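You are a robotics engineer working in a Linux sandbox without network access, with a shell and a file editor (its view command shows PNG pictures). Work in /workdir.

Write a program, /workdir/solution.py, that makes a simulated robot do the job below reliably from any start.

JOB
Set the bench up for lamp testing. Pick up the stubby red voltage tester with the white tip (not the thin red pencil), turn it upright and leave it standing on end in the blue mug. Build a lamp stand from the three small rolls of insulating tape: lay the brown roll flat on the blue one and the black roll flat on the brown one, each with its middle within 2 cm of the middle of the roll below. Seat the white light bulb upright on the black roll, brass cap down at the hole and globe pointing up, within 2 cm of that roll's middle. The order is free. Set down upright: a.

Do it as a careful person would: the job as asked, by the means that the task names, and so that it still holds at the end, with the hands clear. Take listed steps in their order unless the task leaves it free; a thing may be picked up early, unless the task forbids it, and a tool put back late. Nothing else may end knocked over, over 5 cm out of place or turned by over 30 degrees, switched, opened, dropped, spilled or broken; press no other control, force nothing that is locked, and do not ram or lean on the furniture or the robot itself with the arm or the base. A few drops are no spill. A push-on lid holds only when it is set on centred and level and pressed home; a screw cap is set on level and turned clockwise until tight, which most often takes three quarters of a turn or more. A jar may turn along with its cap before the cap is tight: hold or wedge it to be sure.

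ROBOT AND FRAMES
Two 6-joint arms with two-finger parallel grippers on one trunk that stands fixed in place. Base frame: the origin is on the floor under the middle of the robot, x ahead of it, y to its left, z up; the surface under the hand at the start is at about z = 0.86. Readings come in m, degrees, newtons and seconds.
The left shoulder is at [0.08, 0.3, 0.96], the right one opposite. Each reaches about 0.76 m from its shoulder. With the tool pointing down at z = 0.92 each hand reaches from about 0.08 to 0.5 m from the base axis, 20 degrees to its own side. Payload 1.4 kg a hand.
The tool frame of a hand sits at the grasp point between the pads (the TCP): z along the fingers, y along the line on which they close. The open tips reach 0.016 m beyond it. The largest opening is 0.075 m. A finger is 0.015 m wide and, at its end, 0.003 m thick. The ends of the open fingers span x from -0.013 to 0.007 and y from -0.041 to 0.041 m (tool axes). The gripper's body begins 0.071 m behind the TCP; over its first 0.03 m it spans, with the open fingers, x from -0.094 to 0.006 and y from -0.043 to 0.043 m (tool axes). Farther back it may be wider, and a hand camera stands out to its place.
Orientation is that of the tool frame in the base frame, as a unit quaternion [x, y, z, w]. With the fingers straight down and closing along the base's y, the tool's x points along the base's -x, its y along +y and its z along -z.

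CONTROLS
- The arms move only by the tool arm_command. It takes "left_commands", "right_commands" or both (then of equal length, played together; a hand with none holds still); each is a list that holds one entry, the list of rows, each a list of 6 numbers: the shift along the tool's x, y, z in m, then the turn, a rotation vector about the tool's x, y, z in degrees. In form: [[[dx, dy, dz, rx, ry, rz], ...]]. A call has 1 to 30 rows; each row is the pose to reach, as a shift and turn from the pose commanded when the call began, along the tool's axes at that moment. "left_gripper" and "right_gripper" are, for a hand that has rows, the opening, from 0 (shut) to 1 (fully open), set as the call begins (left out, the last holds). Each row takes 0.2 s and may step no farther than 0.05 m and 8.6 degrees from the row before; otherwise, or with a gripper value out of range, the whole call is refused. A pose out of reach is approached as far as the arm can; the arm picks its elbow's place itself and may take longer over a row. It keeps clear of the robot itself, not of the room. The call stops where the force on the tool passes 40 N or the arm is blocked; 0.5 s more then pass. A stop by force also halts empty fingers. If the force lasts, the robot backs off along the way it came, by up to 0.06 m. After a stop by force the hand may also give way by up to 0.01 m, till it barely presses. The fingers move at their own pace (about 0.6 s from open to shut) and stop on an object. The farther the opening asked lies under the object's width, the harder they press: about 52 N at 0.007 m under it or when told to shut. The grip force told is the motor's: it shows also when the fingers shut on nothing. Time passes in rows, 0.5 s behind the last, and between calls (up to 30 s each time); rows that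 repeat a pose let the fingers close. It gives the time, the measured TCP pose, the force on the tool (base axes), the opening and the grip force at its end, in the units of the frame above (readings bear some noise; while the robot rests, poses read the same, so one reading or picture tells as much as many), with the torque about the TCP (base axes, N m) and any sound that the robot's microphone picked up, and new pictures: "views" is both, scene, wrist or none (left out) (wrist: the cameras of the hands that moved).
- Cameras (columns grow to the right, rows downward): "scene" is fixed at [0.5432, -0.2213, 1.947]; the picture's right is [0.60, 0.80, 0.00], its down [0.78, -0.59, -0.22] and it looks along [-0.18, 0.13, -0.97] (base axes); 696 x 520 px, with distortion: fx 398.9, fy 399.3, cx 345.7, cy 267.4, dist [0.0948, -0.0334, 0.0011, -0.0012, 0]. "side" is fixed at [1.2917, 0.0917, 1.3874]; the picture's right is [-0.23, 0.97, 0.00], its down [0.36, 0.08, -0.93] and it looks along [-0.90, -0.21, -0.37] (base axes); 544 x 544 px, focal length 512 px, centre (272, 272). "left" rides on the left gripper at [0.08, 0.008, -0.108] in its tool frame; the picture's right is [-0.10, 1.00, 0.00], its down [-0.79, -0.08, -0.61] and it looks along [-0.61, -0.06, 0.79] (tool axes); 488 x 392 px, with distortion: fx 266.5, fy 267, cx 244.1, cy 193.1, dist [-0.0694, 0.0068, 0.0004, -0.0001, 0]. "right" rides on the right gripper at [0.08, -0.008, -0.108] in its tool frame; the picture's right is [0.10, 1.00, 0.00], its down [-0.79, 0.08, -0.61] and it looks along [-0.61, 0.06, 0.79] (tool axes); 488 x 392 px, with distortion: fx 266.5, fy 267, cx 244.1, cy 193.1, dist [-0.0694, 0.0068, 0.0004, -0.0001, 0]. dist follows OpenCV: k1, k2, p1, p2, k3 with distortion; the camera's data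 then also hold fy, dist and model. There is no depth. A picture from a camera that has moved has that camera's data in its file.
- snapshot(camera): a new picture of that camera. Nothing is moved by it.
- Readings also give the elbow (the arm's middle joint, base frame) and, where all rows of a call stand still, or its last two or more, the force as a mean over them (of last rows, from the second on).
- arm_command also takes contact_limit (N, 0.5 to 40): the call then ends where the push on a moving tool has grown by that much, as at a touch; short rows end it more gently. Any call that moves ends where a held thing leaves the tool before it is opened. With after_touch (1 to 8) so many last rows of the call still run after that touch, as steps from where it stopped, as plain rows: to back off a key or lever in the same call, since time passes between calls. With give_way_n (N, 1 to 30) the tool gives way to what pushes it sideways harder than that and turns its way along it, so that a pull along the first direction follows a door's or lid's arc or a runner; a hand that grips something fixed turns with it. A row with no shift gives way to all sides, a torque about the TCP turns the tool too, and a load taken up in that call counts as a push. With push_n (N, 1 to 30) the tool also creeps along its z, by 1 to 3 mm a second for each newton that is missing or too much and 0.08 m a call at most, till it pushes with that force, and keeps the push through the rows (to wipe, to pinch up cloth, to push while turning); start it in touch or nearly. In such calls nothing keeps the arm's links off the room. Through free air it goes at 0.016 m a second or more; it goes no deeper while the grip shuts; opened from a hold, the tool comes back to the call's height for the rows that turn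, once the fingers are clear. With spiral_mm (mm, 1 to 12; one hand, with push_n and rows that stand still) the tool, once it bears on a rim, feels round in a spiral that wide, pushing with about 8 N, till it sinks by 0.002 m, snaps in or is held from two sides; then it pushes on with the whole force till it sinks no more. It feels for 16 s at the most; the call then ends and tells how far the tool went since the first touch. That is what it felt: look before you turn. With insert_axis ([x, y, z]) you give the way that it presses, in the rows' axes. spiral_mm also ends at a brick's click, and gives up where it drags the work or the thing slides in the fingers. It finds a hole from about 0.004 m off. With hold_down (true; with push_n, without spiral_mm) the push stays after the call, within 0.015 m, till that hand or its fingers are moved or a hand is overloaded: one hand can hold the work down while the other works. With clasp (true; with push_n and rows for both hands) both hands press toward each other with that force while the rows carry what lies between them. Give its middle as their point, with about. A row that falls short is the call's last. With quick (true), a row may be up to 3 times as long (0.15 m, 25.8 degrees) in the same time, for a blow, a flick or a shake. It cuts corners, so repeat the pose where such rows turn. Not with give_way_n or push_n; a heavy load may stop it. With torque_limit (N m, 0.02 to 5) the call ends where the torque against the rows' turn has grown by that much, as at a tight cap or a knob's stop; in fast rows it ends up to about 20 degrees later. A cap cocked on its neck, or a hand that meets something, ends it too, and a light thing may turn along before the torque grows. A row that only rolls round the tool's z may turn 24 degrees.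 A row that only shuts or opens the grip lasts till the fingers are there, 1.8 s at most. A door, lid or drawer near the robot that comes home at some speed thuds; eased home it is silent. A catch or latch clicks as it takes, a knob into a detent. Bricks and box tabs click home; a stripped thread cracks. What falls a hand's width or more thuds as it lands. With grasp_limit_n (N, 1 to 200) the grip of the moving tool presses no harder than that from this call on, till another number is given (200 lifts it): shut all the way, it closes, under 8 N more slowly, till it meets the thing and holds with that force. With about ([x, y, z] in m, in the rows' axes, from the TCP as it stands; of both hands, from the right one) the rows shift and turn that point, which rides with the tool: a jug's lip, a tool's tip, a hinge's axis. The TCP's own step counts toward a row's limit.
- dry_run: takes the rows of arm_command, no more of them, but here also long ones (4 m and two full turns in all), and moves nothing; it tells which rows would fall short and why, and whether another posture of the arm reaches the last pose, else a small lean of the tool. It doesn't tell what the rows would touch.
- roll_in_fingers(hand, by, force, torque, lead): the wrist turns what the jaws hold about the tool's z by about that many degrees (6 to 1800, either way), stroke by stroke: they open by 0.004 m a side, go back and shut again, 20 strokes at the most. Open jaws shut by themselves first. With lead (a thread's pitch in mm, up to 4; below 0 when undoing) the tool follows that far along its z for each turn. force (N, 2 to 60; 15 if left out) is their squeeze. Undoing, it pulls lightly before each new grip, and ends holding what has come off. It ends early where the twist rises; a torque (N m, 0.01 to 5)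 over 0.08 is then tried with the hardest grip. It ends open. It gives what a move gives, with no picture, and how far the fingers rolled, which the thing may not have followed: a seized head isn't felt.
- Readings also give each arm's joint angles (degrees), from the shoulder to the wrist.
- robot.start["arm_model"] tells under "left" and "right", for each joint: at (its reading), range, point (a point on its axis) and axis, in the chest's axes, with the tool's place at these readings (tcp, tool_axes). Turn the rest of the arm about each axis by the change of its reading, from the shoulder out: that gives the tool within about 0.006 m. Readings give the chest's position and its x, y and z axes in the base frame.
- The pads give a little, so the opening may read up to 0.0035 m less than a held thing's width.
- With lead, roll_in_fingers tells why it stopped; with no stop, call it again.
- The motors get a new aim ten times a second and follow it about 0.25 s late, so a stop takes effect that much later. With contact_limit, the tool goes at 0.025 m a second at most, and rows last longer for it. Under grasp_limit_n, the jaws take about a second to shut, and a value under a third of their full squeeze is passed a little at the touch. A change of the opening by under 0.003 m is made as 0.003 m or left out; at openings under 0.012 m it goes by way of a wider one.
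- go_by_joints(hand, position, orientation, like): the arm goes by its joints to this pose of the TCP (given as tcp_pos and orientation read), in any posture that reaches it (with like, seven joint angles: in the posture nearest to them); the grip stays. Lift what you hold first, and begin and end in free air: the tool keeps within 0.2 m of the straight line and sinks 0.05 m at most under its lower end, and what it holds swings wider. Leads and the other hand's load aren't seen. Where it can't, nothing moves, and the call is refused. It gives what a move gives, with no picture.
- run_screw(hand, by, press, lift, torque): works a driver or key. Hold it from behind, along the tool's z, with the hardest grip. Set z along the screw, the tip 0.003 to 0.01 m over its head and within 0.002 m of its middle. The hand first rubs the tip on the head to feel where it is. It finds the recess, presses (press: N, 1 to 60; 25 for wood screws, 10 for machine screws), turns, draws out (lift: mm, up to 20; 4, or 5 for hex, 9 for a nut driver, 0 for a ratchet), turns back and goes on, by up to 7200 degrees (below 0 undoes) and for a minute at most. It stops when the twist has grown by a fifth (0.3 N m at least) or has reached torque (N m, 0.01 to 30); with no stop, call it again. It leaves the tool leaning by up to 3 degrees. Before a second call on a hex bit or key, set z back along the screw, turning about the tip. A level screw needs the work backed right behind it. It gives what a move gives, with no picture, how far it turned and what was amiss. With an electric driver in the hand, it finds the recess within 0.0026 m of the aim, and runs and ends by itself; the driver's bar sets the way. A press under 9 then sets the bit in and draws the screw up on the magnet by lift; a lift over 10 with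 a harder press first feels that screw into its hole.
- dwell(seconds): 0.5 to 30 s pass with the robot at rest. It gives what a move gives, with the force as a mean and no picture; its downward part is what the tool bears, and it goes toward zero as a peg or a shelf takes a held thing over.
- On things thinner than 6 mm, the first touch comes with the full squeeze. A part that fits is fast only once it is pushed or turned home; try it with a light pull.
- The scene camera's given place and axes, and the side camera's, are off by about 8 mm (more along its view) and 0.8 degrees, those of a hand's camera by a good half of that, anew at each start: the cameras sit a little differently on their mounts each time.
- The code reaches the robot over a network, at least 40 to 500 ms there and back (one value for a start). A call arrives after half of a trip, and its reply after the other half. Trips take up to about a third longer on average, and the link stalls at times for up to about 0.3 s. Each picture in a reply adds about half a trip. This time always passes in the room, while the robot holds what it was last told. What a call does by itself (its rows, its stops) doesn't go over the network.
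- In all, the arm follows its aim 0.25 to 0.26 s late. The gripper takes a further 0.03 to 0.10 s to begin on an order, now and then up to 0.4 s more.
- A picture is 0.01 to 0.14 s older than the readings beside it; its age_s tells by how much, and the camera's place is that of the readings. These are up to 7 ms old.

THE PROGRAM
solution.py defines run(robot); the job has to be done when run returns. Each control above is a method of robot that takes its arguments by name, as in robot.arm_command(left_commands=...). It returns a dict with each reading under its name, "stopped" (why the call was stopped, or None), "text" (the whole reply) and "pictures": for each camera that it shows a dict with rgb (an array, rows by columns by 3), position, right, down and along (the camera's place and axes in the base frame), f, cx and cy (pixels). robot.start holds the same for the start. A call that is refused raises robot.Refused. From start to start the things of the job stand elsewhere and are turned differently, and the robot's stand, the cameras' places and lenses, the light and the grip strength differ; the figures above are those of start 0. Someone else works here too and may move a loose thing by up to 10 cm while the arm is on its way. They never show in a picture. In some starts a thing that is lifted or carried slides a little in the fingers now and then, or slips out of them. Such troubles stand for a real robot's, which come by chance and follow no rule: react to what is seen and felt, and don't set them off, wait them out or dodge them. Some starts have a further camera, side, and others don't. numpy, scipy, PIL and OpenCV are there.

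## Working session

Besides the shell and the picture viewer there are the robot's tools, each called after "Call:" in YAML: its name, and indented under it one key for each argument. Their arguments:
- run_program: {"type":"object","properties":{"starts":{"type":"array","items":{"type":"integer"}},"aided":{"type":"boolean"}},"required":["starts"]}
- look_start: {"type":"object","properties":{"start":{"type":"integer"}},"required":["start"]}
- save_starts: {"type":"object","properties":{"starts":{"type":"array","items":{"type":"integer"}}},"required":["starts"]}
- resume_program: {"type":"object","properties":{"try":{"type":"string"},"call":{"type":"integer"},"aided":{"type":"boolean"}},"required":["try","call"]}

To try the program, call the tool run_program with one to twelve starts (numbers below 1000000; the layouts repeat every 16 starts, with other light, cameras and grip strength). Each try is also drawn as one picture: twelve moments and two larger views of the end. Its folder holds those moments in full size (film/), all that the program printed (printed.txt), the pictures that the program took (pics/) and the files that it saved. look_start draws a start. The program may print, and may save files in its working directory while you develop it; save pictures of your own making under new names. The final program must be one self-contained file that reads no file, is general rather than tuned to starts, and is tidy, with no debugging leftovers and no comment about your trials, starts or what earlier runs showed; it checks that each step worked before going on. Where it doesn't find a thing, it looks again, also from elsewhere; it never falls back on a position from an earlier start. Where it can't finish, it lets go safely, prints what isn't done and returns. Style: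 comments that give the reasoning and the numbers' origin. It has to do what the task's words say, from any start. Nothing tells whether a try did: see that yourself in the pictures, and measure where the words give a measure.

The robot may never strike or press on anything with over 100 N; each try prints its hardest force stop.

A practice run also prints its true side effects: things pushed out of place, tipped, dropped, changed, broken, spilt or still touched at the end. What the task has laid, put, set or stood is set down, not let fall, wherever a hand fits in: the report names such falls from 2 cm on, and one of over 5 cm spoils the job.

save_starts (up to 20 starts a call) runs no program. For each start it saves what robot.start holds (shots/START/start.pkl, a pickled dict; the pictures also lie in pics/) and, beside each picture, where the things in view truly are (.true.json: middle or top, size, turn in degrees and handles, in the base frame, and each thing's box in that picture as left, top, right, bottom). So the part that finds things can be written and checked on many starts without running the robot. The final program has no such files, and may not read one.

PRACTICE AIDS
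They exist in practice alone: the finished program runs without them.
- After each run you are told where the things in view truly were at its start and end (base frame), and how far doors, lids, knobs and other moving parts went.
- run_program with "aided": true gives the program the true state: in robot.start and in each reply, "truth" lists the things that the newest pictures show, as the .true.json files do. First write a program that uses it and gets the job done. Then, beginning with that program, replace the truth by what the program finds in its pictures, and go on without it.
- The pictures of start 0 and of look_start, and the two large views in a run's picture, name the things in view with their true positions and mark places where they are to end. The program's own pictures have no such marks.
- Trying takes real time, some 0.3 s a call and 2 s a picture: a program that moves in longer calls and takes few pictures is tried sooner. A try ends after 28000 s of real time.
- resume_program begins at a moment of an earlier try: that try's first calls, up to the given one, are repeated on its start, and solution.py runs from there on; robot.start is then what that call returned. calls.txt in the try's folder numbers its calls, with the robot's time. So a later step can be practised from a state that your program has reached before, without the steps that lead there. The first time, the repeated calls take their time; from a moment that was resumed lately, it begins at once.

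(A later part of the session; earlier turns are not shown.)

```bash
cd /workdir/dev; cat p6_job.py debug.py
```

```text
# ----------------------------------------------------------------------------- the job

STEPS = {"tester": "stand the voltage tester in the mug", "brown roll": "lay the brown roll on the blue one",
         "black roll": "lay the black roll on the brown one", "bulb": "seat the bulb on the black roll"}
CENTRED = 0.012      # the job allows 2 cm; the rest is left for errors of measurement
TRIES = 8            # for each step


class Job:
    """Does the steps with the two hands, and begins one again when it goes wrong."""

    def __init__(self, robot):
        self.hands = [Hand(robot, "right"), Hand(robot, "left")]
        self.bench = Bench(robot, self.hands)
        self.planner = Planner(self.bench)
        self.taken = None          # when the load was taken: its pose, the tool's, and the hand's alignment

    # ------------------------------------------------------------------ getting about

    def travel(self, hand, goal):
        """Goes a clear way to the goal, at 9 cm a second with a load and half as fast again without."""
        points = self.planner.way(hand, goal)
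        if np.linalg.norm(goal.p - hand.pose.p) > 0.1:
            hand.lag = np.zeros(3)       # it held only for the posture that is left
        hand.move(*points, step=0.018 if hand.load else 0.027)

    def park(self, but=None):
        for hand in self.hands:
            if hand is not but and np.linalg.norm(hand.pose.p - hand.parking.p) > 0.05:
                self.travel(hand, hand.parking)

    def overview(self):
        """Parks both arms and finds the things anew; with the hands' cameras, if one is missing."""
        self.park()
        for _ in range(2):
            seen = self.bench.survey()
            missing = [name for name in SHAPES if name not in seen
                       and (name not in self.bench.things or not self.bench.above(name))]
            if not missing:
                return
        for hand, head, (out, tilt) in itertools.product(self.hands, (-25, 0, 25), ((0.38, 10), (0.5, 35))):
            if missing:
                self.park(but=hand)
                self.travel(hand, hand.within_reach(hand.arm.from_polar([head, out, TABLE + 0.23, tilt, 0, 0])))
                hand.shoot()
                missing = [name for name in missing if not self.bench.scan(hand, name)]
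        self.park()
        for name in missing:
            self.bench.things.pop(name, None)

    def begin(self):
        """The hands start low among the things: straight up first, then back and aside."""
        for hand in self.hands:
            lifted = hand.pose.shifted(0.07 * UP)
            drawn_in = hand.arm.from_polar([hand.arm.head_to(lifted.p), *hand.arm.polar(hand.parking)[1:]])
            hand.move(lifted, drawn_in, hand.parking)
            hand.shoot()

    # ------------------------------------------------------------------ taking

    def advance(self, name):
        """Moves the thing toward its goal, or first moves aside what is in the way of that."""
        bench, planner = self.bench, self.planner
        on_top = set(bench.above(name) + bench.above(BASES[name])) - {name}
        plan = None if on_top else planner.plan(name, self.hands)
        if on_top:
            plan = planner.plan(max(on_top, key=lambda other: bench.things[other].p[2]), self.hands, aside=True)
        elif name != "bulb" and "bulb" in bench.things and not self.is_done("bulb") and planner.is_crowded(name, plan):
            plan = planner.plan("bulb", self.hands, aside=True) or plan
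        if plan is None:
            raise Trouble("the arms find no way to do it")
        self.transfer(plan.hand, plan.name, plan.grasp, aside=plan.name != name)

    def transfer(self, hand, name, grasp, aside):
        """Takes the thing and sets it down: at its goal, aside, or where a better grip can be had."""
        self.park(but=hand)
        with self.noting_failure(name, grasp):
            self.find_with(hand, name, grasp)
            plan = self.planner.plan(name, [hand], aside)
            if plan is None:
                raise Trouble(f"the {name} is out of the {hand.name} hand's reach")
        with self.noting_failure(name, plan.grasp):
            self.close_in(hand, name, plan.grasp)
        self.take(hand, name)
        if plan.stop is None:
            self.deliver(hand, name)
        else:
            self.lay_down(hand, plan.stop)

    @contextlib.contextmanager
    def noting_failure(self, name, grasp):
        """A grip that fails is avoided from then on. That costs nothing if the thing was merely moved."""
        tool = self.bench.things[name] @ grasp
        try:
            yield
        except Trouble:
            self.planner.failed.append(tool)
            raise

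    def find_with(self, hand, name, grasp):
        """Brings the hand near, still above the mug and the bulb, and looks with both cameras
        whether anything was moved while it was on its way."""
        if hand.width < OPEN - 0.002:
            hand.grip(OPEN)
        entry = entry_pose(name, self.bench.things[name] @ grasp)
        self.travel(hand, self.planner.viewpoint(hand, entry, [name], margin=0.02, floor=SAFE_HEIGHT))
        self.bench.survey(NEARBY)
        hand.shoot()
        if self.bench.look_at(hand, name, around=True) is None:
            raise Trouble(f"the {name} is not where it was")

    def close_in(self, hand, name, grasp):
        """Brings the open fingers round the thing, 2 cm at a time and looking after every move:
        so short a push would not knock over anything that has just been put in their way."""
        stages = round(GRIPS[name].entry / 0.02)
        for left in range(stages, -1, -1):
            if not self.step_toward(hand, name, grasp, left / stages):
                raise Trouble(f"the fingers do not get round the {name}")
            if abs(hand.width - opening_for(name, grasp)) > 0.003:
                hand.grip(opening_for(name, grasp))

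    def step_toward(self, hand, name, grasp, share):
        """Moves and looks till the hand is seen to have this share of its entry left."""
        bench = self.bench
        goal = entry_pose(name, bench.things[name] @ grasp, share)
        if share == 1 and np.linalg.norm(goal.p - hand.pose.p) > 0.02:
            self.travel(hand, goal)
        for look in range(5):
            hand.settle(goal, height=(-0.005, 0.008) if share else (-0.002, 0.002))
            if np.linalg.norm(goal.p - hand.pose.p) > 0.012:
                return False             # something holds the hand back
            hand.shoot()
            moved = bench.look_at(hand, name)
            if moved is None and share < 1 and not bench.is_gone(bench.view(hand, name), name):
                moved = 0.0              # the fingers hide too much of it
            if moved is None or moved > 0.015:
                raise Trouble(f"the {name} has moved")
            goal = entry_pose(name, bench.things[name] @ grasp, share)
            # Along the jaws a roll leaves only 4 mm. Friction may never allow the very spot, so
            # each further look asks for half a millimetre less.
            miss, grace = (hand.pose.inverse() @ goal).p, 0.0005 * look
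            if abs(miss[1]) < 0.002 + grace and np.linalg.norm(miss) < (0.012 if share else 0.0035 + grace):
                return True
        return False

    def take(self, hand, name):
        """Grips and lifts the thing, checks by the opening that it is held, and looks how. The
        opening may read 3.5 mm under the thing's width; twice that means a miss."""
        grip, pose = GRIPS[name], self.bench.things[name]
        self.bench.handled.add(name)
        hand.grip(0.0, grasp_limit_n=grip.force)
        if abs(hand.width - grip.width) > 0.007:
            raise Trouble(f"the fingers shut to {1000 * hand.width:.0f} mm, which is not the {name}")
        hold = hand.pose.inverse() @ pose
        axis = unit(hold.R[:, 2] * [1, 0, 1])       # the pads centre and square it
        squared, creep = swing_onto(hold.R[:, 2], axis), grip.creep(angle_between(hold.R[:, 2], axis))
        hold = Pose(squared @ hold.p * [1, 0, 1] - creep * axis, squared @ hold.R)
        if grip.flat:                               # and turn a flat side of it to each pad
            hold = hold @ Pose(np.zeros(3), about(2, (heading(hold.R[1]) + 45) % 90 - 45))
        hand.load, hand.hold, self.taken = name, hold, (pose, hand.pose, hand.shift, hand.twist)
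        hand.move(hand.within_reach(hand.pose.shifted(0.03 * UP)), step=0.01)
        hand.shoot()
        self.bench.check_hold(hand)
        self.bench.survey(NEARBY)

    # ------------------------------------------------------------------ setting down

    def placing(self, hand, stop=None):
        """The tool's poses for setting the load down, for the last 2 cm above that, and for
        hovering. The tester passes the mug's rim with its switch in the middle of the mouth."""
        tool = self.planner.placing(hand, hand.load, hand.hold, stop, least_slack=2)[1]
        if tool is None:
            raise Trouble(f"the {hand.load} cannot be set down as it is held")
        over = tool
        if hand.load == "tester" and stop is None:
            over = tool.shifted((self.bench.things["mug"].p - (tool @ hand.hold).apply(TESTER_BULK)) * [1, 1, 0])
        return tool, over.shifted(0.02 * UP), hand.within_reach(over.shifted(hover_height(hand.load, stop)))

    def deliver(self, hand, name):
        """Carries the thing to its goal, sets it down there and checks the result."""
        if not any(self.bring_over(hand, BASES[name]) for _ in range(4)):
            raise Trouble(f"the {BASES[name]} is not found, or keeps moving")
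        self.set_down(hand, self.placing(hand)[0], leeway=0.04 if name == "tester" else 0.012)
        if name == "tester":
            self.overview()
        else:
            pile = [name] + self.bench.below(name)
            self.travel(hand, self.planner.viewpoint(hand, hand.pose, pile))
            hand.shoot()
            self.bench.inspect(hand, pile)

    def bring_over(self, hand, base):
        """Brings the load to 2 cm above its goal. False if the goal turns out to be elsewhere."""
        bench = self.bench
        self.travel(hand, self.planner.viewpoint(hand, self.placing(hand)[2], [base], margin=0.005))
        hand.shoot()
        bench.check_hold(hand)
        if not self.is_in_place(hand, base, around=True):
            return False
        if base in BASES and not self.is_done(base):
            raise Trouble(f"the {base} is off its place")
        place, hover = bench.things[base].p, self.placing(hand)[2]
        self.travel(hand, hover)
        hand.settle(hover, height=(-0.008, 0.008), tries=2)
        hand.shoot()
        bench.check_hold(hand)
        if base == "mug":
            # Over the rim only the scene camera sees the mug; the hand's does so again further down.
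            bench.survey(NEARBY)
            if apart(place, bench.things[base].p) > 0.01:
                return False
            _, inside, hover = self.placing(hand)
            hand.settle(hover, height=(-0.008, 0.008), tries=2)
            hand.settle(inside, height=(-0.008, 0.008), tries=2)
            hand.shoot()
        if self.is_in_place(hand, base):
            return True
        hand.move(hover, step=0.01)
        return False

    def is_in_place(self, hand, name, around=False):
        """Whether a goal is where it was noted. If neither camera sees it, it is taken to be
        hidden by the load only at the last look, and only if no bare wood shows in its stead."""
        bench, place = self.bench, self.bench.things[name].p
        if bench.look_at(hand, name, around) is None and name not in bench.survey(NEARBY):
            return not around and not bench.is_gone(bench.view(hand, name), name)
        return apart(place, bench.things[name].p) < 0.015

    def lay_down(self, hand, stop):
        """Sets the load down on the bench, to be taken again later."""
        self.travel(hand, self.placing(hand, stop)[2])
        hand.shoot()
        self.bench.check_hold(hand)
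        self.set_down(hand, self.placing(hand, stop)[0], leeway=0.015)

    def set_down(self, hand, tool, leeway):
        """Lets go only if the load bears within `leeway` of the goal's height: less than any thing
        or rim that it could have landed on would raise it."""
        if self.lower(hand, tool) > leeway:
            raise Trouble(f"something is in the way of the {hand.load}")
        self.release(hand)

    @staticmethod
    def lower(hand, tool):
        """Lowers the load till it bears, and returns how far above the goal that is. The arm is so
        soft (about 0.4 N a millimetre) that aiming 3 to 7 mm too deep presses with 1 to 3 N.
        A load that has drifted on the way down is lifted once more and aimed off by that much."""
        hand.settle(tool.shifted(0.01 * UP), height=(-0.006, 1.0), tries=2)
        for again in (True, False):
            hand.move(tool.shifted(-0.003 * UP), step=0.004)
            if hand.pose.p[2] > tool.p[2] + 0.001:
                hand.move(tool.shifted(-0.007 * UP), step=0.004)
            drift = hand.pose.p - tool.p
            if not again or math.hypot(*drift[:2]) < 0.005 or drift[2] > 0.008:
                return drift[2]
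            hand.move(tool.shifted(0.015 * UP), step=0.004)
            hand.lag = hand.lag - drift * [1, 1, 0]
            hand.move(tool.shifted(0.01 * UP), step=0.004)

    def release(self, hand):
        """Opens the fingers and backs out the way they would come in."""
        name, tool = hand.load, hand.pose
        self.bench.things[name], hand.load = self.bench.at_rest(name, tool @ hand.hold), None
        hand.grip(min(OPEN, hand.width + 0.025))
        hand.move(entry_pose(name, tool).shifted(0.005 * UP), step=0.008)

    # ------------------------------------------------------------------ when something goes wrong

    def put_back(self, hand):
        """Sets the load down where it was taken: as it lay, or else with the tool as it was."""
        name, (origin, taken_at, *alignment) = hand.load, self.taken
        corners, mug = SHAPES[name].corners(), self.bench.things["mug"]
        bottom = (hand.pose @ hand.hold).apply(corners)[:, 2].min()
        in_mug = apart((hand.pose @ hand.hold).p, mug.p) < MUG_R
        rise = max(0.02, TABLE + MUG_H + 0.03 - bottom if in_mug else 0.0)
        hand.move(hand.within_reach(hand.pose.shifted(rise * UP)), step=0.01)
        hand.shift, hand.twist = alignment
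        sunk = origin.apply(corners)[:, 2].min() - (taken_at @ hand.hold).apply(corners)[:, 2].min()
        tool = self.planner.placing(hand, name, hand.hold, origin, least_slack=2)[1] or taken_at.shifted(sunk * UP)
        self.travel(hand, hand.within_reach(tool.shifted(0.02 * UP)))
        self.lower(hand, tool)
        self.release(hand)

    @staticmethod
    def back_out(hand):
        """Opens the fingers and draws them back and up, clear of whatever is between them."""
        hand.grip(OPEN)
        hand.move(hand.within_reach(hand.pose.shifted(0.025 * UP - 0.04 * hand.pose.R[:, 2])), step=0.01)

    def clear_up(self):
        """Empties the hands, draws their fingers clear and looks at the whole bench again."""
        for _ in range(4):
            try:
                for hand in self.hands:
                    if hand.load:
                        self.put_back(hand)
                    elif hand.width < OPEN - 0.002 or self.planner.room(hand, hand.pose, self.bench.balls()) < 0.01:
                        self.back_out(hand)
                return self.overview()
            except Trouble as trouble:
                print(f"While clearing up: {trouble}.")
        raise Trouble("the hands cannot be brought clear")

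    def let_go(self):
        """The last resort: what is still held is lowered till it bears, and let go. Friction swamps
        so light a touch in the force reading; it shows in the hand staying 12 mm behind its goal."""
        for hand in self.hands:
            if hand.load:
                hand.load, goal = None, hand.pose
                with contextlib.suppress(Trouble):
                    while hand.pose.p[2] < goal.p[2] + 0.012 and goal.p[2] > TABLE - 0.02:
                        goal = goal.shifted(-0.008 * UP)
                        hand.move(goal, step=0.004)
                with contextlib.suppress(Trouble):
                    self.back_out(hand)

    # ------------------------------------------------------------------ the whole

    def is_done(self, name):
        """Whether a step holds, by where the things were last seen."""
        things = self.bench.things
        if name not in things or BASES[name] not in things:
            return False
        pose, base = things[name], things[BASES[name]]
        if name == "tester":
            return is_upright(pose) and apart(pose.p, base.p) < MUG_R
        return (apart(pose.p, base.p) < CENTRED and abs(pose.p[2] - base.p[2] - ROLL_H) < 0.006
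                and angle_between(pose.R[:, 2], UP) < 6)

    def next_step(self, tries):
        """The tester comes first, so that no hand works beside the finished lamp stand."""
        things = self.bench.things
        for name, base in BASES.items():
            ready = name in things and base in things and (base not in BASES or self.is_done(base))
            if ready and not self.is_done(name) and tries[name] < TRIES:
                return name
        return None

    def work(self):
        """Does one step after the other, till a look at the whole bench shows none left."""
        tries = dict.fromkeys(STEPS, 0)
        with contextlib.suppress(Trouble):
            self.begin()
        while True:
            self.clear_up()
            if self.next_step(tries) is None:
                return
            try:
                while name := self.next_step(tries):
                    tries[name] += 1
                    self.advance(name)
            except Trouble as trouble:
                print(f"While trying to {STEPS[name]}: {trouble}.")


def run(robot):
    job = Job(robot)
    try:
        job.work()
    except Exception as error:         # whatever it was, nothing may be left hanging in the fingers
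        print(f"Giving up: {error}.")
        job.let_go()
    undone = [text for name, text in STEPS.items() if not job.is_done(name)]
    print("Not done: " + "; ".join(undone) + "." if undone else "The bench is set up for lamp testing.")


# ---- development only
import time as _t, pickle as _pk, traceback as _tb
np.set_printoptions(precision=1, suppress=True, linewidth=200)
_LOG=[]; _IMS=[]; _S={'n':0,'t':0,'truth':{}}; _SHOTS=[]
def _log(*a): _LOG.append(f"[{_S['n']} {_S['t']:.0f}] "+' '.join(str(x) for x in a))
def _mm(v): return np.round(1000*np.asarray(v),1)
class _Proxy:
    def __init__(s,r): s._r=r; s.start=r.start; s.Refused=r.Refused; s._truth(r.start)
    def _truth(s,rep):
        for t in rep.get('truth') or []:
            n=t['name']
            if n.startswith(('roll of ins','lamp')) or n in('mug','voltage pen'):
                k=(n,tuple(np.round(np.array(t['centre'])/0.004)))
                if k not in _S['truth']: _S['truth'][k]=1; _log('      TRUTH',n[:7],t['centre'],'yaw',t.get('yaw'),'tilt',t.get('tilt'),t.get('foot_top_z'))
    def __getattr__(s,n):
        f=getattr(s._r,n)
        def g(**k):
            rep=f(**k); _S['n']+=1; _S['t']=rep.get('time',_S['t']); s._truth(rep)
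            if rep.get('stopped'): _log('STOPPED',rep['stopped'],'|','')
            for line in rep.get('text','').split('\n'):
                if 'sound' in line.lower() or 'heard' in line.lower(): _log('SOUND',line[:200])
            _S['rep']=rep
            return rep
        return g
def _overlay(picture,items,label):
    im=np.ascontiguousarray(np.asarray(picture.data['rgb'])[:,:,::-1]).copy()
    for name,pose,col in items:
        for _,_,uv,_ in outline(picture,SHAPES[name].parts,pose,5):
            for q in uv: cv2.circle(im,(int(round(np.clip(q[0],-99,999))),int(round(np.clip(q[1],-99,999)))),1,col,-1)
    im=im[::-1,::-1].copy() if im.shape[1]<500 else im
    im=cv2.resize(im,(366,294),interpolation=cv2.INTER_AREA); cv2.putText(im,f"{_S['n']} "+label,(3,14),0,0.5,(0,0,255),2); _IMS.append(im)
def _wrap(cls,name,after=None,before=None):
    f=getattr(cls,name)
    def g(*a,**k):
        if before: before(*a,**k)
        r=f(*a,**k)
        if after: after(r,*a,**k)
        return r
    setattr(cls,name,g)
def _items(b,h): return [(n,h.pose@h.hold if n==h.load else p,(0,255,255) if n==h.load else (0,255,0)) for n,p in b.things.items() if (n==h.load or h.picture().depth(p.p)>0.05)]
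def _keep(b,h,tag,name):
    _SHOTS.append(dict(n=_S['n'],tag=tag,name=name,hand=h.name,shot={**h.shot,'rgb':cv2.imencode('.png',np.asarray(h.shot['rgb']))[1]},pose=(h.pose.p,h.pose.R),mount=(h.mount.p,h.mount.R),width=h.width,load=h.load,hold=(h.hold.p,h.hold.R) if h.hold else None,things={n:(p.p,p.R) for n,p in b.things.items()}))
def _look(r,b,h,name,*a,**k):
    _log('look',name,'moved',None if r is None else round(1000*r,1),'at',_mm(b.things[name].p),'rel',_mm((h.pose.inverse()@b.things[name]).p),'shift',_mm(h.shift),'twist',np.degrees(h.twist),'scores',_S.pop('sc',''))
    _overlay(b.view(h),_items(b,h),name); _keep(b,h,'look',name)
_wrap(Bench,'look_at',_look,lambda *a,**k:_S.pop('sc',''))
_wrap(Bench,'sight',lambda r,b,h,p,n,**k:_S.__setitem__('sc',_S.get('sc','')+f' {n[:3]}:{r[1]:.2f}'))
_wrap(Bench,'find',lambda r,b,p,n,*a:_S.__setitem__('sc',_S.get('sc','')+f' WIDE-{n[:3]}:{r[1]:.2f}'))
def _insp(r,b,h,pile):
    name=pile[0]; _log('inspect',name,'off',*[_mm(b.things[a].p-b.things[c].p) for a,c in zip(pile,pile[1:])],'tilt %.1f'%angle_between(b.things[name].R[:,2],UP),'scores',_S.pop('sc','')); _overlay(b.view(h),_items(b,h),'inspect'); _keep(b,h,'inspect',name)
_wrap(Bench,'inspect',_insp,lambda *a:_S.pop('sc',''))
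def _hold(r,b,h):
    r=h.hold is not _S.pop('oldhold')
    g=h.hold.inverse(); _log('hold',h.load,r,'pad in thing',_mm(g.apply(PAD)),'lean %.1f'%angle_between(g.R[:,2],-UP),'side %.1f'%math.degrees(math.asin(h.hold.R[1,2])),'w %.1f'%(1000*h.width)); _keep(b,h,'hold',h.load)
    if not r or _S.get('held')!=h.load: _overlay(b.view(h),_items(b,h),'hold '+str(r))
    _S['held']=h.load
_wrap(Bench,'check_hold',_hold,lambda b,h:_S.__setitem__('oldhold',h.hold))
def _near(r,pic,shape,guesses,span,*a):
    if span==0.01 and len(guesses)==1: _S['sc']=_S.get('sc','')+f' {shape.colour[:3]}:{r[1]:.2f}'
_search=search
def search(*a,**k):
    r=_search(*a,**k); _near(r,*a); return r
def _surv(r,b,reach=None):
    _log('survey',reach,[n[:3] for n in r],_S.pop('sc',''),*([] if reach else [f'{n[:3]}{_mm(p.p)}' for n,p in b.things.items()]))
    if reach is None: _overlay(b.scene,[(n,p,(0,255,0)) for n,p in b.things.items()],'survey')
_wrap(Bench,'survey',_surv,lambda *a,**k:_S.pop('sc',''))
def _force(h): return _S['rep'].get(h.name+'_wrist_force')
_wrap(Hand,'settle',lambda r,h,g,**k:_log('  settle calls',_S['n']-_S['n0'],'miss',_mm(g.p-h.pose.p),'rot',np.degrees(turn_vector(g.R@h.pose.R.T)),'lag',_mm(h.lag),'F',_force(h)),lambda *a,**k:_S.__setitem__('n0',_S['n']))
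_wrap(Hand,'grip',lambda r,h,w,**k:_log('  grip',w,'->',round(1000*h.width,1),'N',_S['rep'].get(h.name+'_gripper_force'),'F',_force(h)))
_wrap(Job,'travel',lambda r,j,h,g:_log('  travel',h.name,_mm(g.p),h.arm.polar(g)[3:],'spare',round(1000*h.spare_reach(g)),'miss',_mm(g.p-h.pose.p)))
_wrap(Job,'release',None,lambda j,h:_log('  release',h.load,'foot',_mm((h.pose@h.hold).p),'F',_force(h)))
_wrap(Job,'transfer',None,lambda j,h,n,g,aside:_log('=====',n,'aside' if aside else ''))
_wrap(Job,'begin',lambda r,j:_log('mounts',*[(_mm(h.mount.p-nominal_mount(h.name).p),round(float(h.mount_score),2)) for h in j.hands]))
_wrap(Job,'let_go',None,lambda j:(_log(_tb.format_exc()),print(_tb.format_exc()[-900:])))
_wrap(Trouble,'__init__',None,lambda t,m:_log('TROUBLE',m))
_wrap(Planner,'plan',lambda p,pl,n,*a,**k:_log('plan',n,p and (p.hand.name,'cost %.1f'%p.cost,p.hand.arm.polar(pl.bench.things[n]@p.grasp)[3:],'stop',p.stop and (_mm(middle(SHAPES[n],p.stop)),round(heading(p.stop.R[:,2]))))))
_wrap(Bench,'update',None,lambda b,pic,n,p:n in b.things and apart(b.things[n].p,p.p)>0.008 and _log('update',n,_mm(p.p-b.things[n].p)))
_run=run
def run(robot):
    t=_t.time()
    try: _run(_Proxy(robot))
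    except Exception: _log(_tb.format_exc()); print(_tb.format_exc()[-600:])
    finally:
        _log('real %.0f s cpu %.0f s'%(_t.time()-t,_t.process_time())); open('log.txt','w').write('\n'.join(_LOG)+'\n'); _pk.dump(_SHOTS,open('shots.pkl','wb'))
        for k in range(0,len(_IMS),20):
            ims=_IMS[k:k+20]; ims+=[np.zeros_like(ims[0])]*(-len(ims)%4)
            cv2.imwrite(f'dbg{k//20}.jpg',np.vstack([np.hstack(ims[i:i+4]) for i in range(0,len(ims),4)]))
```

Call:
run_program:
  starts: [112,128,146,162,110,126]
  aided: true

```text
start 112: the program ran to its end; ended at 261 s after 144 calls; force stops 0; side effects: none; picture: runs/018_start112/film.png
truly, at the start (base frame, m): voltage pen middle [0.495, 0.206, 0.87], turned -32.0 degrees; mug middle [0.541, 0.058, 0.907], turned -49.0 degrees; roll of insulating tape middle [0.532, -0.203, 0.869], turned -6.0 degrees; roll of insulating tape middle [0.57, -0.078, 0.869], turned 121.0 degrees; roll of insulating tape middle [0.435, -0.219, 0.869], turned -99.0 degrees; lamp marked a middle [0.7, -0.334, 0.906], turned -115.0 degrees; voltage pen power switch middle [0.465, 0.225, 0.884], turned to -7.0 degrees (shut -7.0, open 7.0); right rail screw middle [0.791, 0.22, 0.903], slid to 0.0 (shut 0.0, open 0.016); carcass rail middle [0.8, 0.3, 0.878], turned -93.0 degrees; left rail screw middle [0.799, 0.38, 0.903], slid to 0.0 (shut 0.0, open 0.016); right rail bracket middle [0.804, 0.22, 0.903], turned to -0.0 degrees (shut 0.0, open 90.0); left rail bracket middle [0.812, 0.379, 0.903], turned to -0.0 degrees (shut 0.0, open 90.0); front leg plate middle [0.78, -0.52, 0.877], turned -90.0 degrees; left dowel middle [0.794, 0.09, 0.906], slid to 0.0 (shut 0.0, open 0.012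)
truly, at the end (base frame, m): voltage pen middle [0.537, 0.067, 0.942], turned -89.0 degrees; mug middle [0.541, 0.058, 0.907], turned -49.0 degrees; roll of insulating tape middle [0.571, -0.077, 0.888], turned 5.0 degrees; roll of insulating tape middle [0.57, -0.078, 0.869], turned 121.0 degrees; roll of insulating tape middle [0.572, -0.075, 0.907], turned -79.0 degrees; lamp marked a middle [0.575, -0.068, 0.963], turned -86.0 degrees
truly, parts that move: voltage pen power switch turns from -7 (shut) to 7 (open) degrees: -7 at the start, -7 to -7 on the way, -7 at the end; right rail screw slides from 0 (shut) to 16 (open) mm: 0 at the start, 0 to 0 on the way, 0 at the end; left rail screw slides from 0 (shut) to 16 (open) mm: 0 at the start, 0 to 0 on the way, 0 at the end; right rail bracket turns from 0 (shut) to 90 (open) degrees: -0 at the start, -0 to -0 on the way, -0 at the end; left rail bracket turns from 0 (shut) to 90 (open) degrees: -0 at the start, -0 to -0 on the way, -0 at the end; left dowel slides from 0 (shut) to 12 (open) mm: 0 at the start, 0 to 0 on the way, 0 at the end; right dowel slides from 0 (shut) to 12 (open) mm: 0 at the start, 0 to 0 on the way, 0 at the end
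The bench is set up for lamp testing.

start 128: the program ran to its end; ended at 295 s after 154 calls; force stops 0; side effects: none; picture: runs/018_start128/film.png
truly, at the start (base frame, m): voltage pen middle [0.495, 0.206, 0.87], turned -32.0 degrees; mug middle [0.541, 0.058, 0.907], turned -49.0 degrees; roll of insulating tape middle [0.532, -0.203, 0.869], turned -6.0 degrees; roll of insulating tape middle [0.57, -0.078, 0.869], turned 121.0 degrees; roll of insulating tape middle [0.435, -0.219, 0.869], turned -99.0 degrees; lamp marked a middle [0.7, -0.334, 0.906], turned -115.0 degrees; voltage pen power switch middle [0.465, 0.225, 0.884], turned to -7.0 degrees (shut -7.0, open 7.0); carcass rail middle [0.8, 0.3, 0.878], turned -93.0 degrees; right rail bracket middle [0.804, 0.22, 0.903], turned to -0.0 degrees (shut 0.0, open 90.0); front leg plate middle [0.78, -0.52, 0.877], turned -90.0 degrees; left dowel middle [0.794, 0.09, 0.906], slid to 0.0 (shut 0.0, open 0.012)
truly, at the end (base frame, m): voltage pen middle [0.512, 0.077, 0.941], turned 161.0 degrees; mug middle [0.541, 0.058, 0.907], turned -49.0 degrees; roll of insulating tape middle [0.57, -0.077, 0.888], turned 3.0 degrees; roll of insulating tape middle [0.57, -0.078, 0.869], turned 121.0 degrees; roll of insulating tape middle [0.571, -0.076, 0.907], turned -89.0 degrees; lamp marked a middle [0.57, -0.076, 0.963], turned -95.0 degrees
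truly, parts that move: voltage pen power switch turns from -7 (shut) to 7 (open) degrees: -7 at the start, -7 to -7 on the way, -7 at the end; right rail bracket turns from 0 (shut) to 90 (open) degrees: -0 at the start, -0 to -0 on the way, -0 at the end; left dowel slides from 0 (shut) to 12 (open) mm: 0 at the start, 0 to 0 on the way, 0 at the end; left rail screw slides from 0 (shut) to 16 (open) mm: 0 at the start, 0 to 0 on the way, 0 at the end; left rail bracket turns from 0 (shut) to 90 (open) degrees: -0 at the start, -0 to -0 on the way, -0 at the end; right dowel slides from 0 (shut) to 12 (open) mm: 0 at the start, 0 to 0 on the way, 0 at the end; right rail screw slides from 0 (shut) to 16 (open) mm: 0 at the start, 0 to 0 on the way, 0 at the end
The bench is set up for lamp testing.

start 146: the program ran to its end; ended at 298 s after 154 calls; force stops 0; side effects: none; picture: runs/018_start146/film.png
truly, at the start (base frame, m): voltage pen middle [0.654, 0.32, 0.87], turned 105.0 degrees; mug middle [0.566, 0.107, 0.907], turned 153.0 degrees; roll of insulating tape middle [0.594, -0.223, 0.869], turned -50.0 degrees; roll of insulating tape middle [0.62, -0.027, 0.869], turned -26.0 degrees; roll of insulating tape middle [0.481, -0.144, 0.869], turned -8.0 degrees; lamp marked a middle [0.772, -0.28, 0.906], turned -3.0 degrees; voltage pen power switch middle [0.663, 0.286, 0.884], turned to -7.0 degrees (shut -7.0, open 7.0); right rail screw middle [0.841, 0.27, 0.903], slid to 0.0 (shut 0.0, open 0.016)
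truly, at the end (base frame, m): voltage pen middle [0.576, 0.117, 0.942], turned 102.0 degrees; mug middle [0.566, 0.107, 0.907], turned 153.0 degrees; roll of insulating tape middle [0.626, -0.025, 0.888], turned -40.0 degrees; roll of insulating tape middle [0.62, -0.027, 0.869], turned -26.0 degrees; roll of insulating tape middle [0.625, -0.025, 0.907], turned 3.0 degrees; lamp marked a middle [0.627, -0.021, 0.963], turned 28.0 degrees
truly, parts that move: voltage pen power switch turns from -7 (shut) to 7 (open) degrees: -7 at the start, -7 to -7 on the way, -7 at the end; right rail screw slides from 0 (shut) to 16 (open) mm: 0 at the start, 0 to 0 on the way, 0 at the end; left rail screw slides from 0 (shut) to 16 (open) mm: 0 at the start, 0 to 0 on the way, 0 at the end; left rail bracket turns from 0 (shut) to 90 (open) degrees: -0 at the start, -0 to -0 on the way, -0 at the end; right rail bracket turns from 0 (shut) to 90 (open) degrees: -0 at the start, -0 to -0 on the way, -0 at the end; left dowel slides from 0 (shut) to 12 (open) mm: 0 at the start, 0 to 0 on the way, 0 at the end; right dowel slides from 0 (shut) to 12 (open) mm: 0 at the start, 0 to 0 on the way, 0 at the end
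The bench is set up for lamp testing.

start 162: the program ran to its end; ended at 292 s after 159 calls; force stops 0; side effects: none; picture: runs/018_start162/film.png
truly, at the start (base frame, m): voltage pen middle [0.654, 0.32, 0.87], turned 105.0 degrees; mug middle [0.566, 0.107, 0.907], turned 153.0 degrees; roll of insulating tape middle [0.594, -0.223, 0.869], turned -50.0 degrees; roll of insulating tape middle [0.62, -0.027, 0.869], turned -26.0 degrees; roll of insulating tape middle [0.481, -0.144, 0.869], turned -8.0 degrees; lamp marked a middle [0.772, -0.28, 0.906], turned -3.0 degrees; voltage pen power switch middle [0.663, 0.286, 0.884], turned to -7.0 degrees (shut -7.0, open 7.0); right rail screw middle [0.841, 0.27, 0.903], slid to 0.0 (shut 0.0, open 0.016)
truly, at the end (base frame, m): voltage pen middle [0.581, 0.1, 0.942], turned 134.0 degrees; mug middle [0.566, 0.107, 0.907], turned 153.0 degrees; roll of insulating tape middle [0.624, -0.022, 0.888], turned -30.0 degrees; roll of insulating tape middle [0.621, -0.026, 0.869], turned -26.0 degrees; roll of insulating tape middle [0.624, -0.02, 0.907], turned 12.0 degrees; lamp marked a middle [0.616, -0.022, 0.963], turned 28.0 degrees
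truly, parts that move: voltage pen power switch turns from -7 (shut) to 7 (open) degrees: -7 at the start, -7 to -7 on the way, -7 at the end; right rail screw slides from 0 (shut) to 16 (open) mm: 0 at the start, 0 to 0 on the way, 0 at the end; left rail screw slides from 0 (shut) to 16 (open) mm: 0 at the start, 0 to 0 on the way, 0 at the end; right rail bracket turns from 0 (shut) to 90 (open) degrees: -0 at the start, -0 to -0 on the way, -0 at the end; left rail bracket turns from 0 (shut) to 90 (open) degrees: -0 at the start, -0 to -0 on the way, -0 at the end; left dowel slides from 0 (shut) to 12 (open) mm: 0 at the start, 0 to 0 on the way, 0 at the end; right dowel slides from 0 (shut) to 12 (open) mm: 0 at the start, 0 to 0 on the way, 0 at the end
The bench is set up for lamp testing.

start 110: the program ran to its end; ended at 214 s after 131 calls; force stops 0; side effects: none; picture: runs/018_start110/film.png
truly, at the start (base frame, m): voltage pen middle [0.588, 0.224, 0.87], turned 90.0 degrees; mug middle [0.617, 0.086, 0.907], turned 168.0 degrees; roll of insulating tape middle [0.583, -0.228, 0.869], turned 62.0 degrees; roll of insulating tape middle [0.478, -0.158, 0.869], turned -81.0 degrees; roll of insulating tape middle [0.441, -0.058, 0.869], turned -79.0 degrees; lamp marked a middle [0.707, -0.154, 0.906], turned 170.0 degrees; voltage pen power switch middle [0.588, 0.189, 0.884], turned to -7.0 degrees (shut -7.0, open 7.0); right rail screw middle [0.791, 0.22, 0.903], slid to 0.0 (shut 0.0, open 0.016); carcass rail middle [0.8, 0.3, 0.878], turned -93.0 degrees; left rail screw middle [0.799, 0.38, 0.903], slid to 0.0 (shut 0.0, open 0.016); right rail bracket middle [0.804, 0.22, 0.903], turned to -0.0 degrees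 (shut 0.0, open 90.0); left rail bracket middle [0.812, 0.379, 0.903], turned to -0.0 degrees (shut 0.0, open 90.0); front leg plate middle [0.78, -0.52, 0.877], turned -90.0 degrees
truly, at the end (base frame, m): voltage pen middle [0.618, 0.086, 0.942], turned 158.0 degrees; mug middle [0.617, 0.086, 0.907], turned 168.0 degrees; roll of insulating tape middle [0.48, -0.159, 0.888], turned 71.0 degrees; roll of insulating tape middle [0.478, -0.158, 0.869], turned -81.0 degrees; roll of insulating tape middle [0.479, -0.159, 0.907], turned -100.0 degrees; lamp marked a middle [0.479, -0.16, 0.963], turned 170.0 degrees
truly, parts that move: voltage pen power switch turns from -7 (shut) to 7 (open) degrees: -7 at the start, -7 to -7 on the way, -7 at the end; right rail screw slides from 0 (shut) to 16 (open) mm: 0 at the start, 0 to 0 on the way, 0 at the end; left rail screw slides from 0 (shut) to 16 (open) mm: 0 at the start, 0 to 0 on the way, 0 at the end; right rail bracket turns from 0 (shut) to 90 (open) degrees: -0 at the start, -0 to -0 on the way, -0 at the end; left rail bracket turns from 0 (shut) to 90 (open) degrees: -0 at the start, -0 to -0 on the way, -0 at the end; left dowel slides from 0 (shut) to 12 (open) mm: 0 at the start, 0 to 0 on the way, 0 at the end; right dowel slides from 0 (shut) to 12 (open) mm: 0 at the start, 0 to 0 on the way, 0 at the end
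The bench is set up for lamp testing.

start 126: the program ran to its end; ended at 227 s after 133 calls; force stops 0; side effects: none; picture: runs/018_start126/film.png
truly, at the start (base frame, m): voltage pen middle [0.588, 0.224, 0.87], turned 90.0 degrees; mug middle [0.617, 0.086, 0.907], turned 168.0 degrees; roll of insulating tape middle [0.583, -0.228, 0.869], turned 62.0 degrees; roll of insulating tape middle [0.478, -0.158, 0.869], turned -81.0 degrees; roll of insulating tape middle [0.441, -0.058, 0.869], turned -79.0 degrees; lamp marked a middle [0.707, -0.154, 0.906], turned 170.0 degrees; voltage pen power switch middle [0.588, 0.189, 0.884], turned to -7.0 degrees (shut -7.0, open 7.0); right rail screw middle [0.791, 0.22, 0.903], slid to 0.0 (shut 0.0, open 0.016); carcass rail middle [0.8, 0.3, 0.878], turned -93.0 degrees; right rail bracket middle [0.804, 0.22, 0.903], turned to -0.0 degrees (shut 0.0, open 90.0); front leg plate middle [0.78, -0.52, 0.877], turned -90.0 degrees
truly, at the end (base frame, m): voltage pen middle [0.635, 0.083, 0.942], turned 172.0 degrees; mug middle [0.617, 0.086, 0.907], turned 168.0 degrees; roll of insulating tape middle [0.476, -0.158, 0.888], turned 71.0 degrees; roll of insulating tape middle [0.478, -0.158, 0.869], turned -81.0 degrees; roll of insulating tape middle [0.475, -0.159, 0.907], turned -100.0 degrees; lamp marked a middle [0.475, -0.161, 0.963], turned 171.0 degrees
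truly, parts that move: voltage pen power switch turns from -7 (shut) to 7 (open) degrees: -7 at the start, -7 to -7 on the way, -7 at the end; right rail screw slides from 0 (shut) to 16 (open) mm: 0 at the start, 0 to 0 on the way, 0 at the end; right rail bracket turns from 0 (shut) to 90 (open) degrees: -0 at the start, -0 to -0 on the way, -0 at the end; left dowel slides from 0 (shut) to 12 (open) mm: 0 at the start, 0 to 0 on the way, 0 at the end; right dowel slides from 0 (shut) to 12 (open) mm: 0 at the start, 0 to 0 on the way, 0 at the end; left rail screw slides from 0 (shut) to 16 (open) mm: 0 at the start, 0 to 0 on the way, 0 at the end; left rail bracket turns from 0 (shut) to 90 (open) degrees: -0 at the start, -0 to -0 on the way, -0 at the end; impact driver trigger slides from 0 (shut) to 8 (open) mm: -0 at the start, -0 to -0 on the way, -0 at the end
The bench is set up for lamp testing.
```

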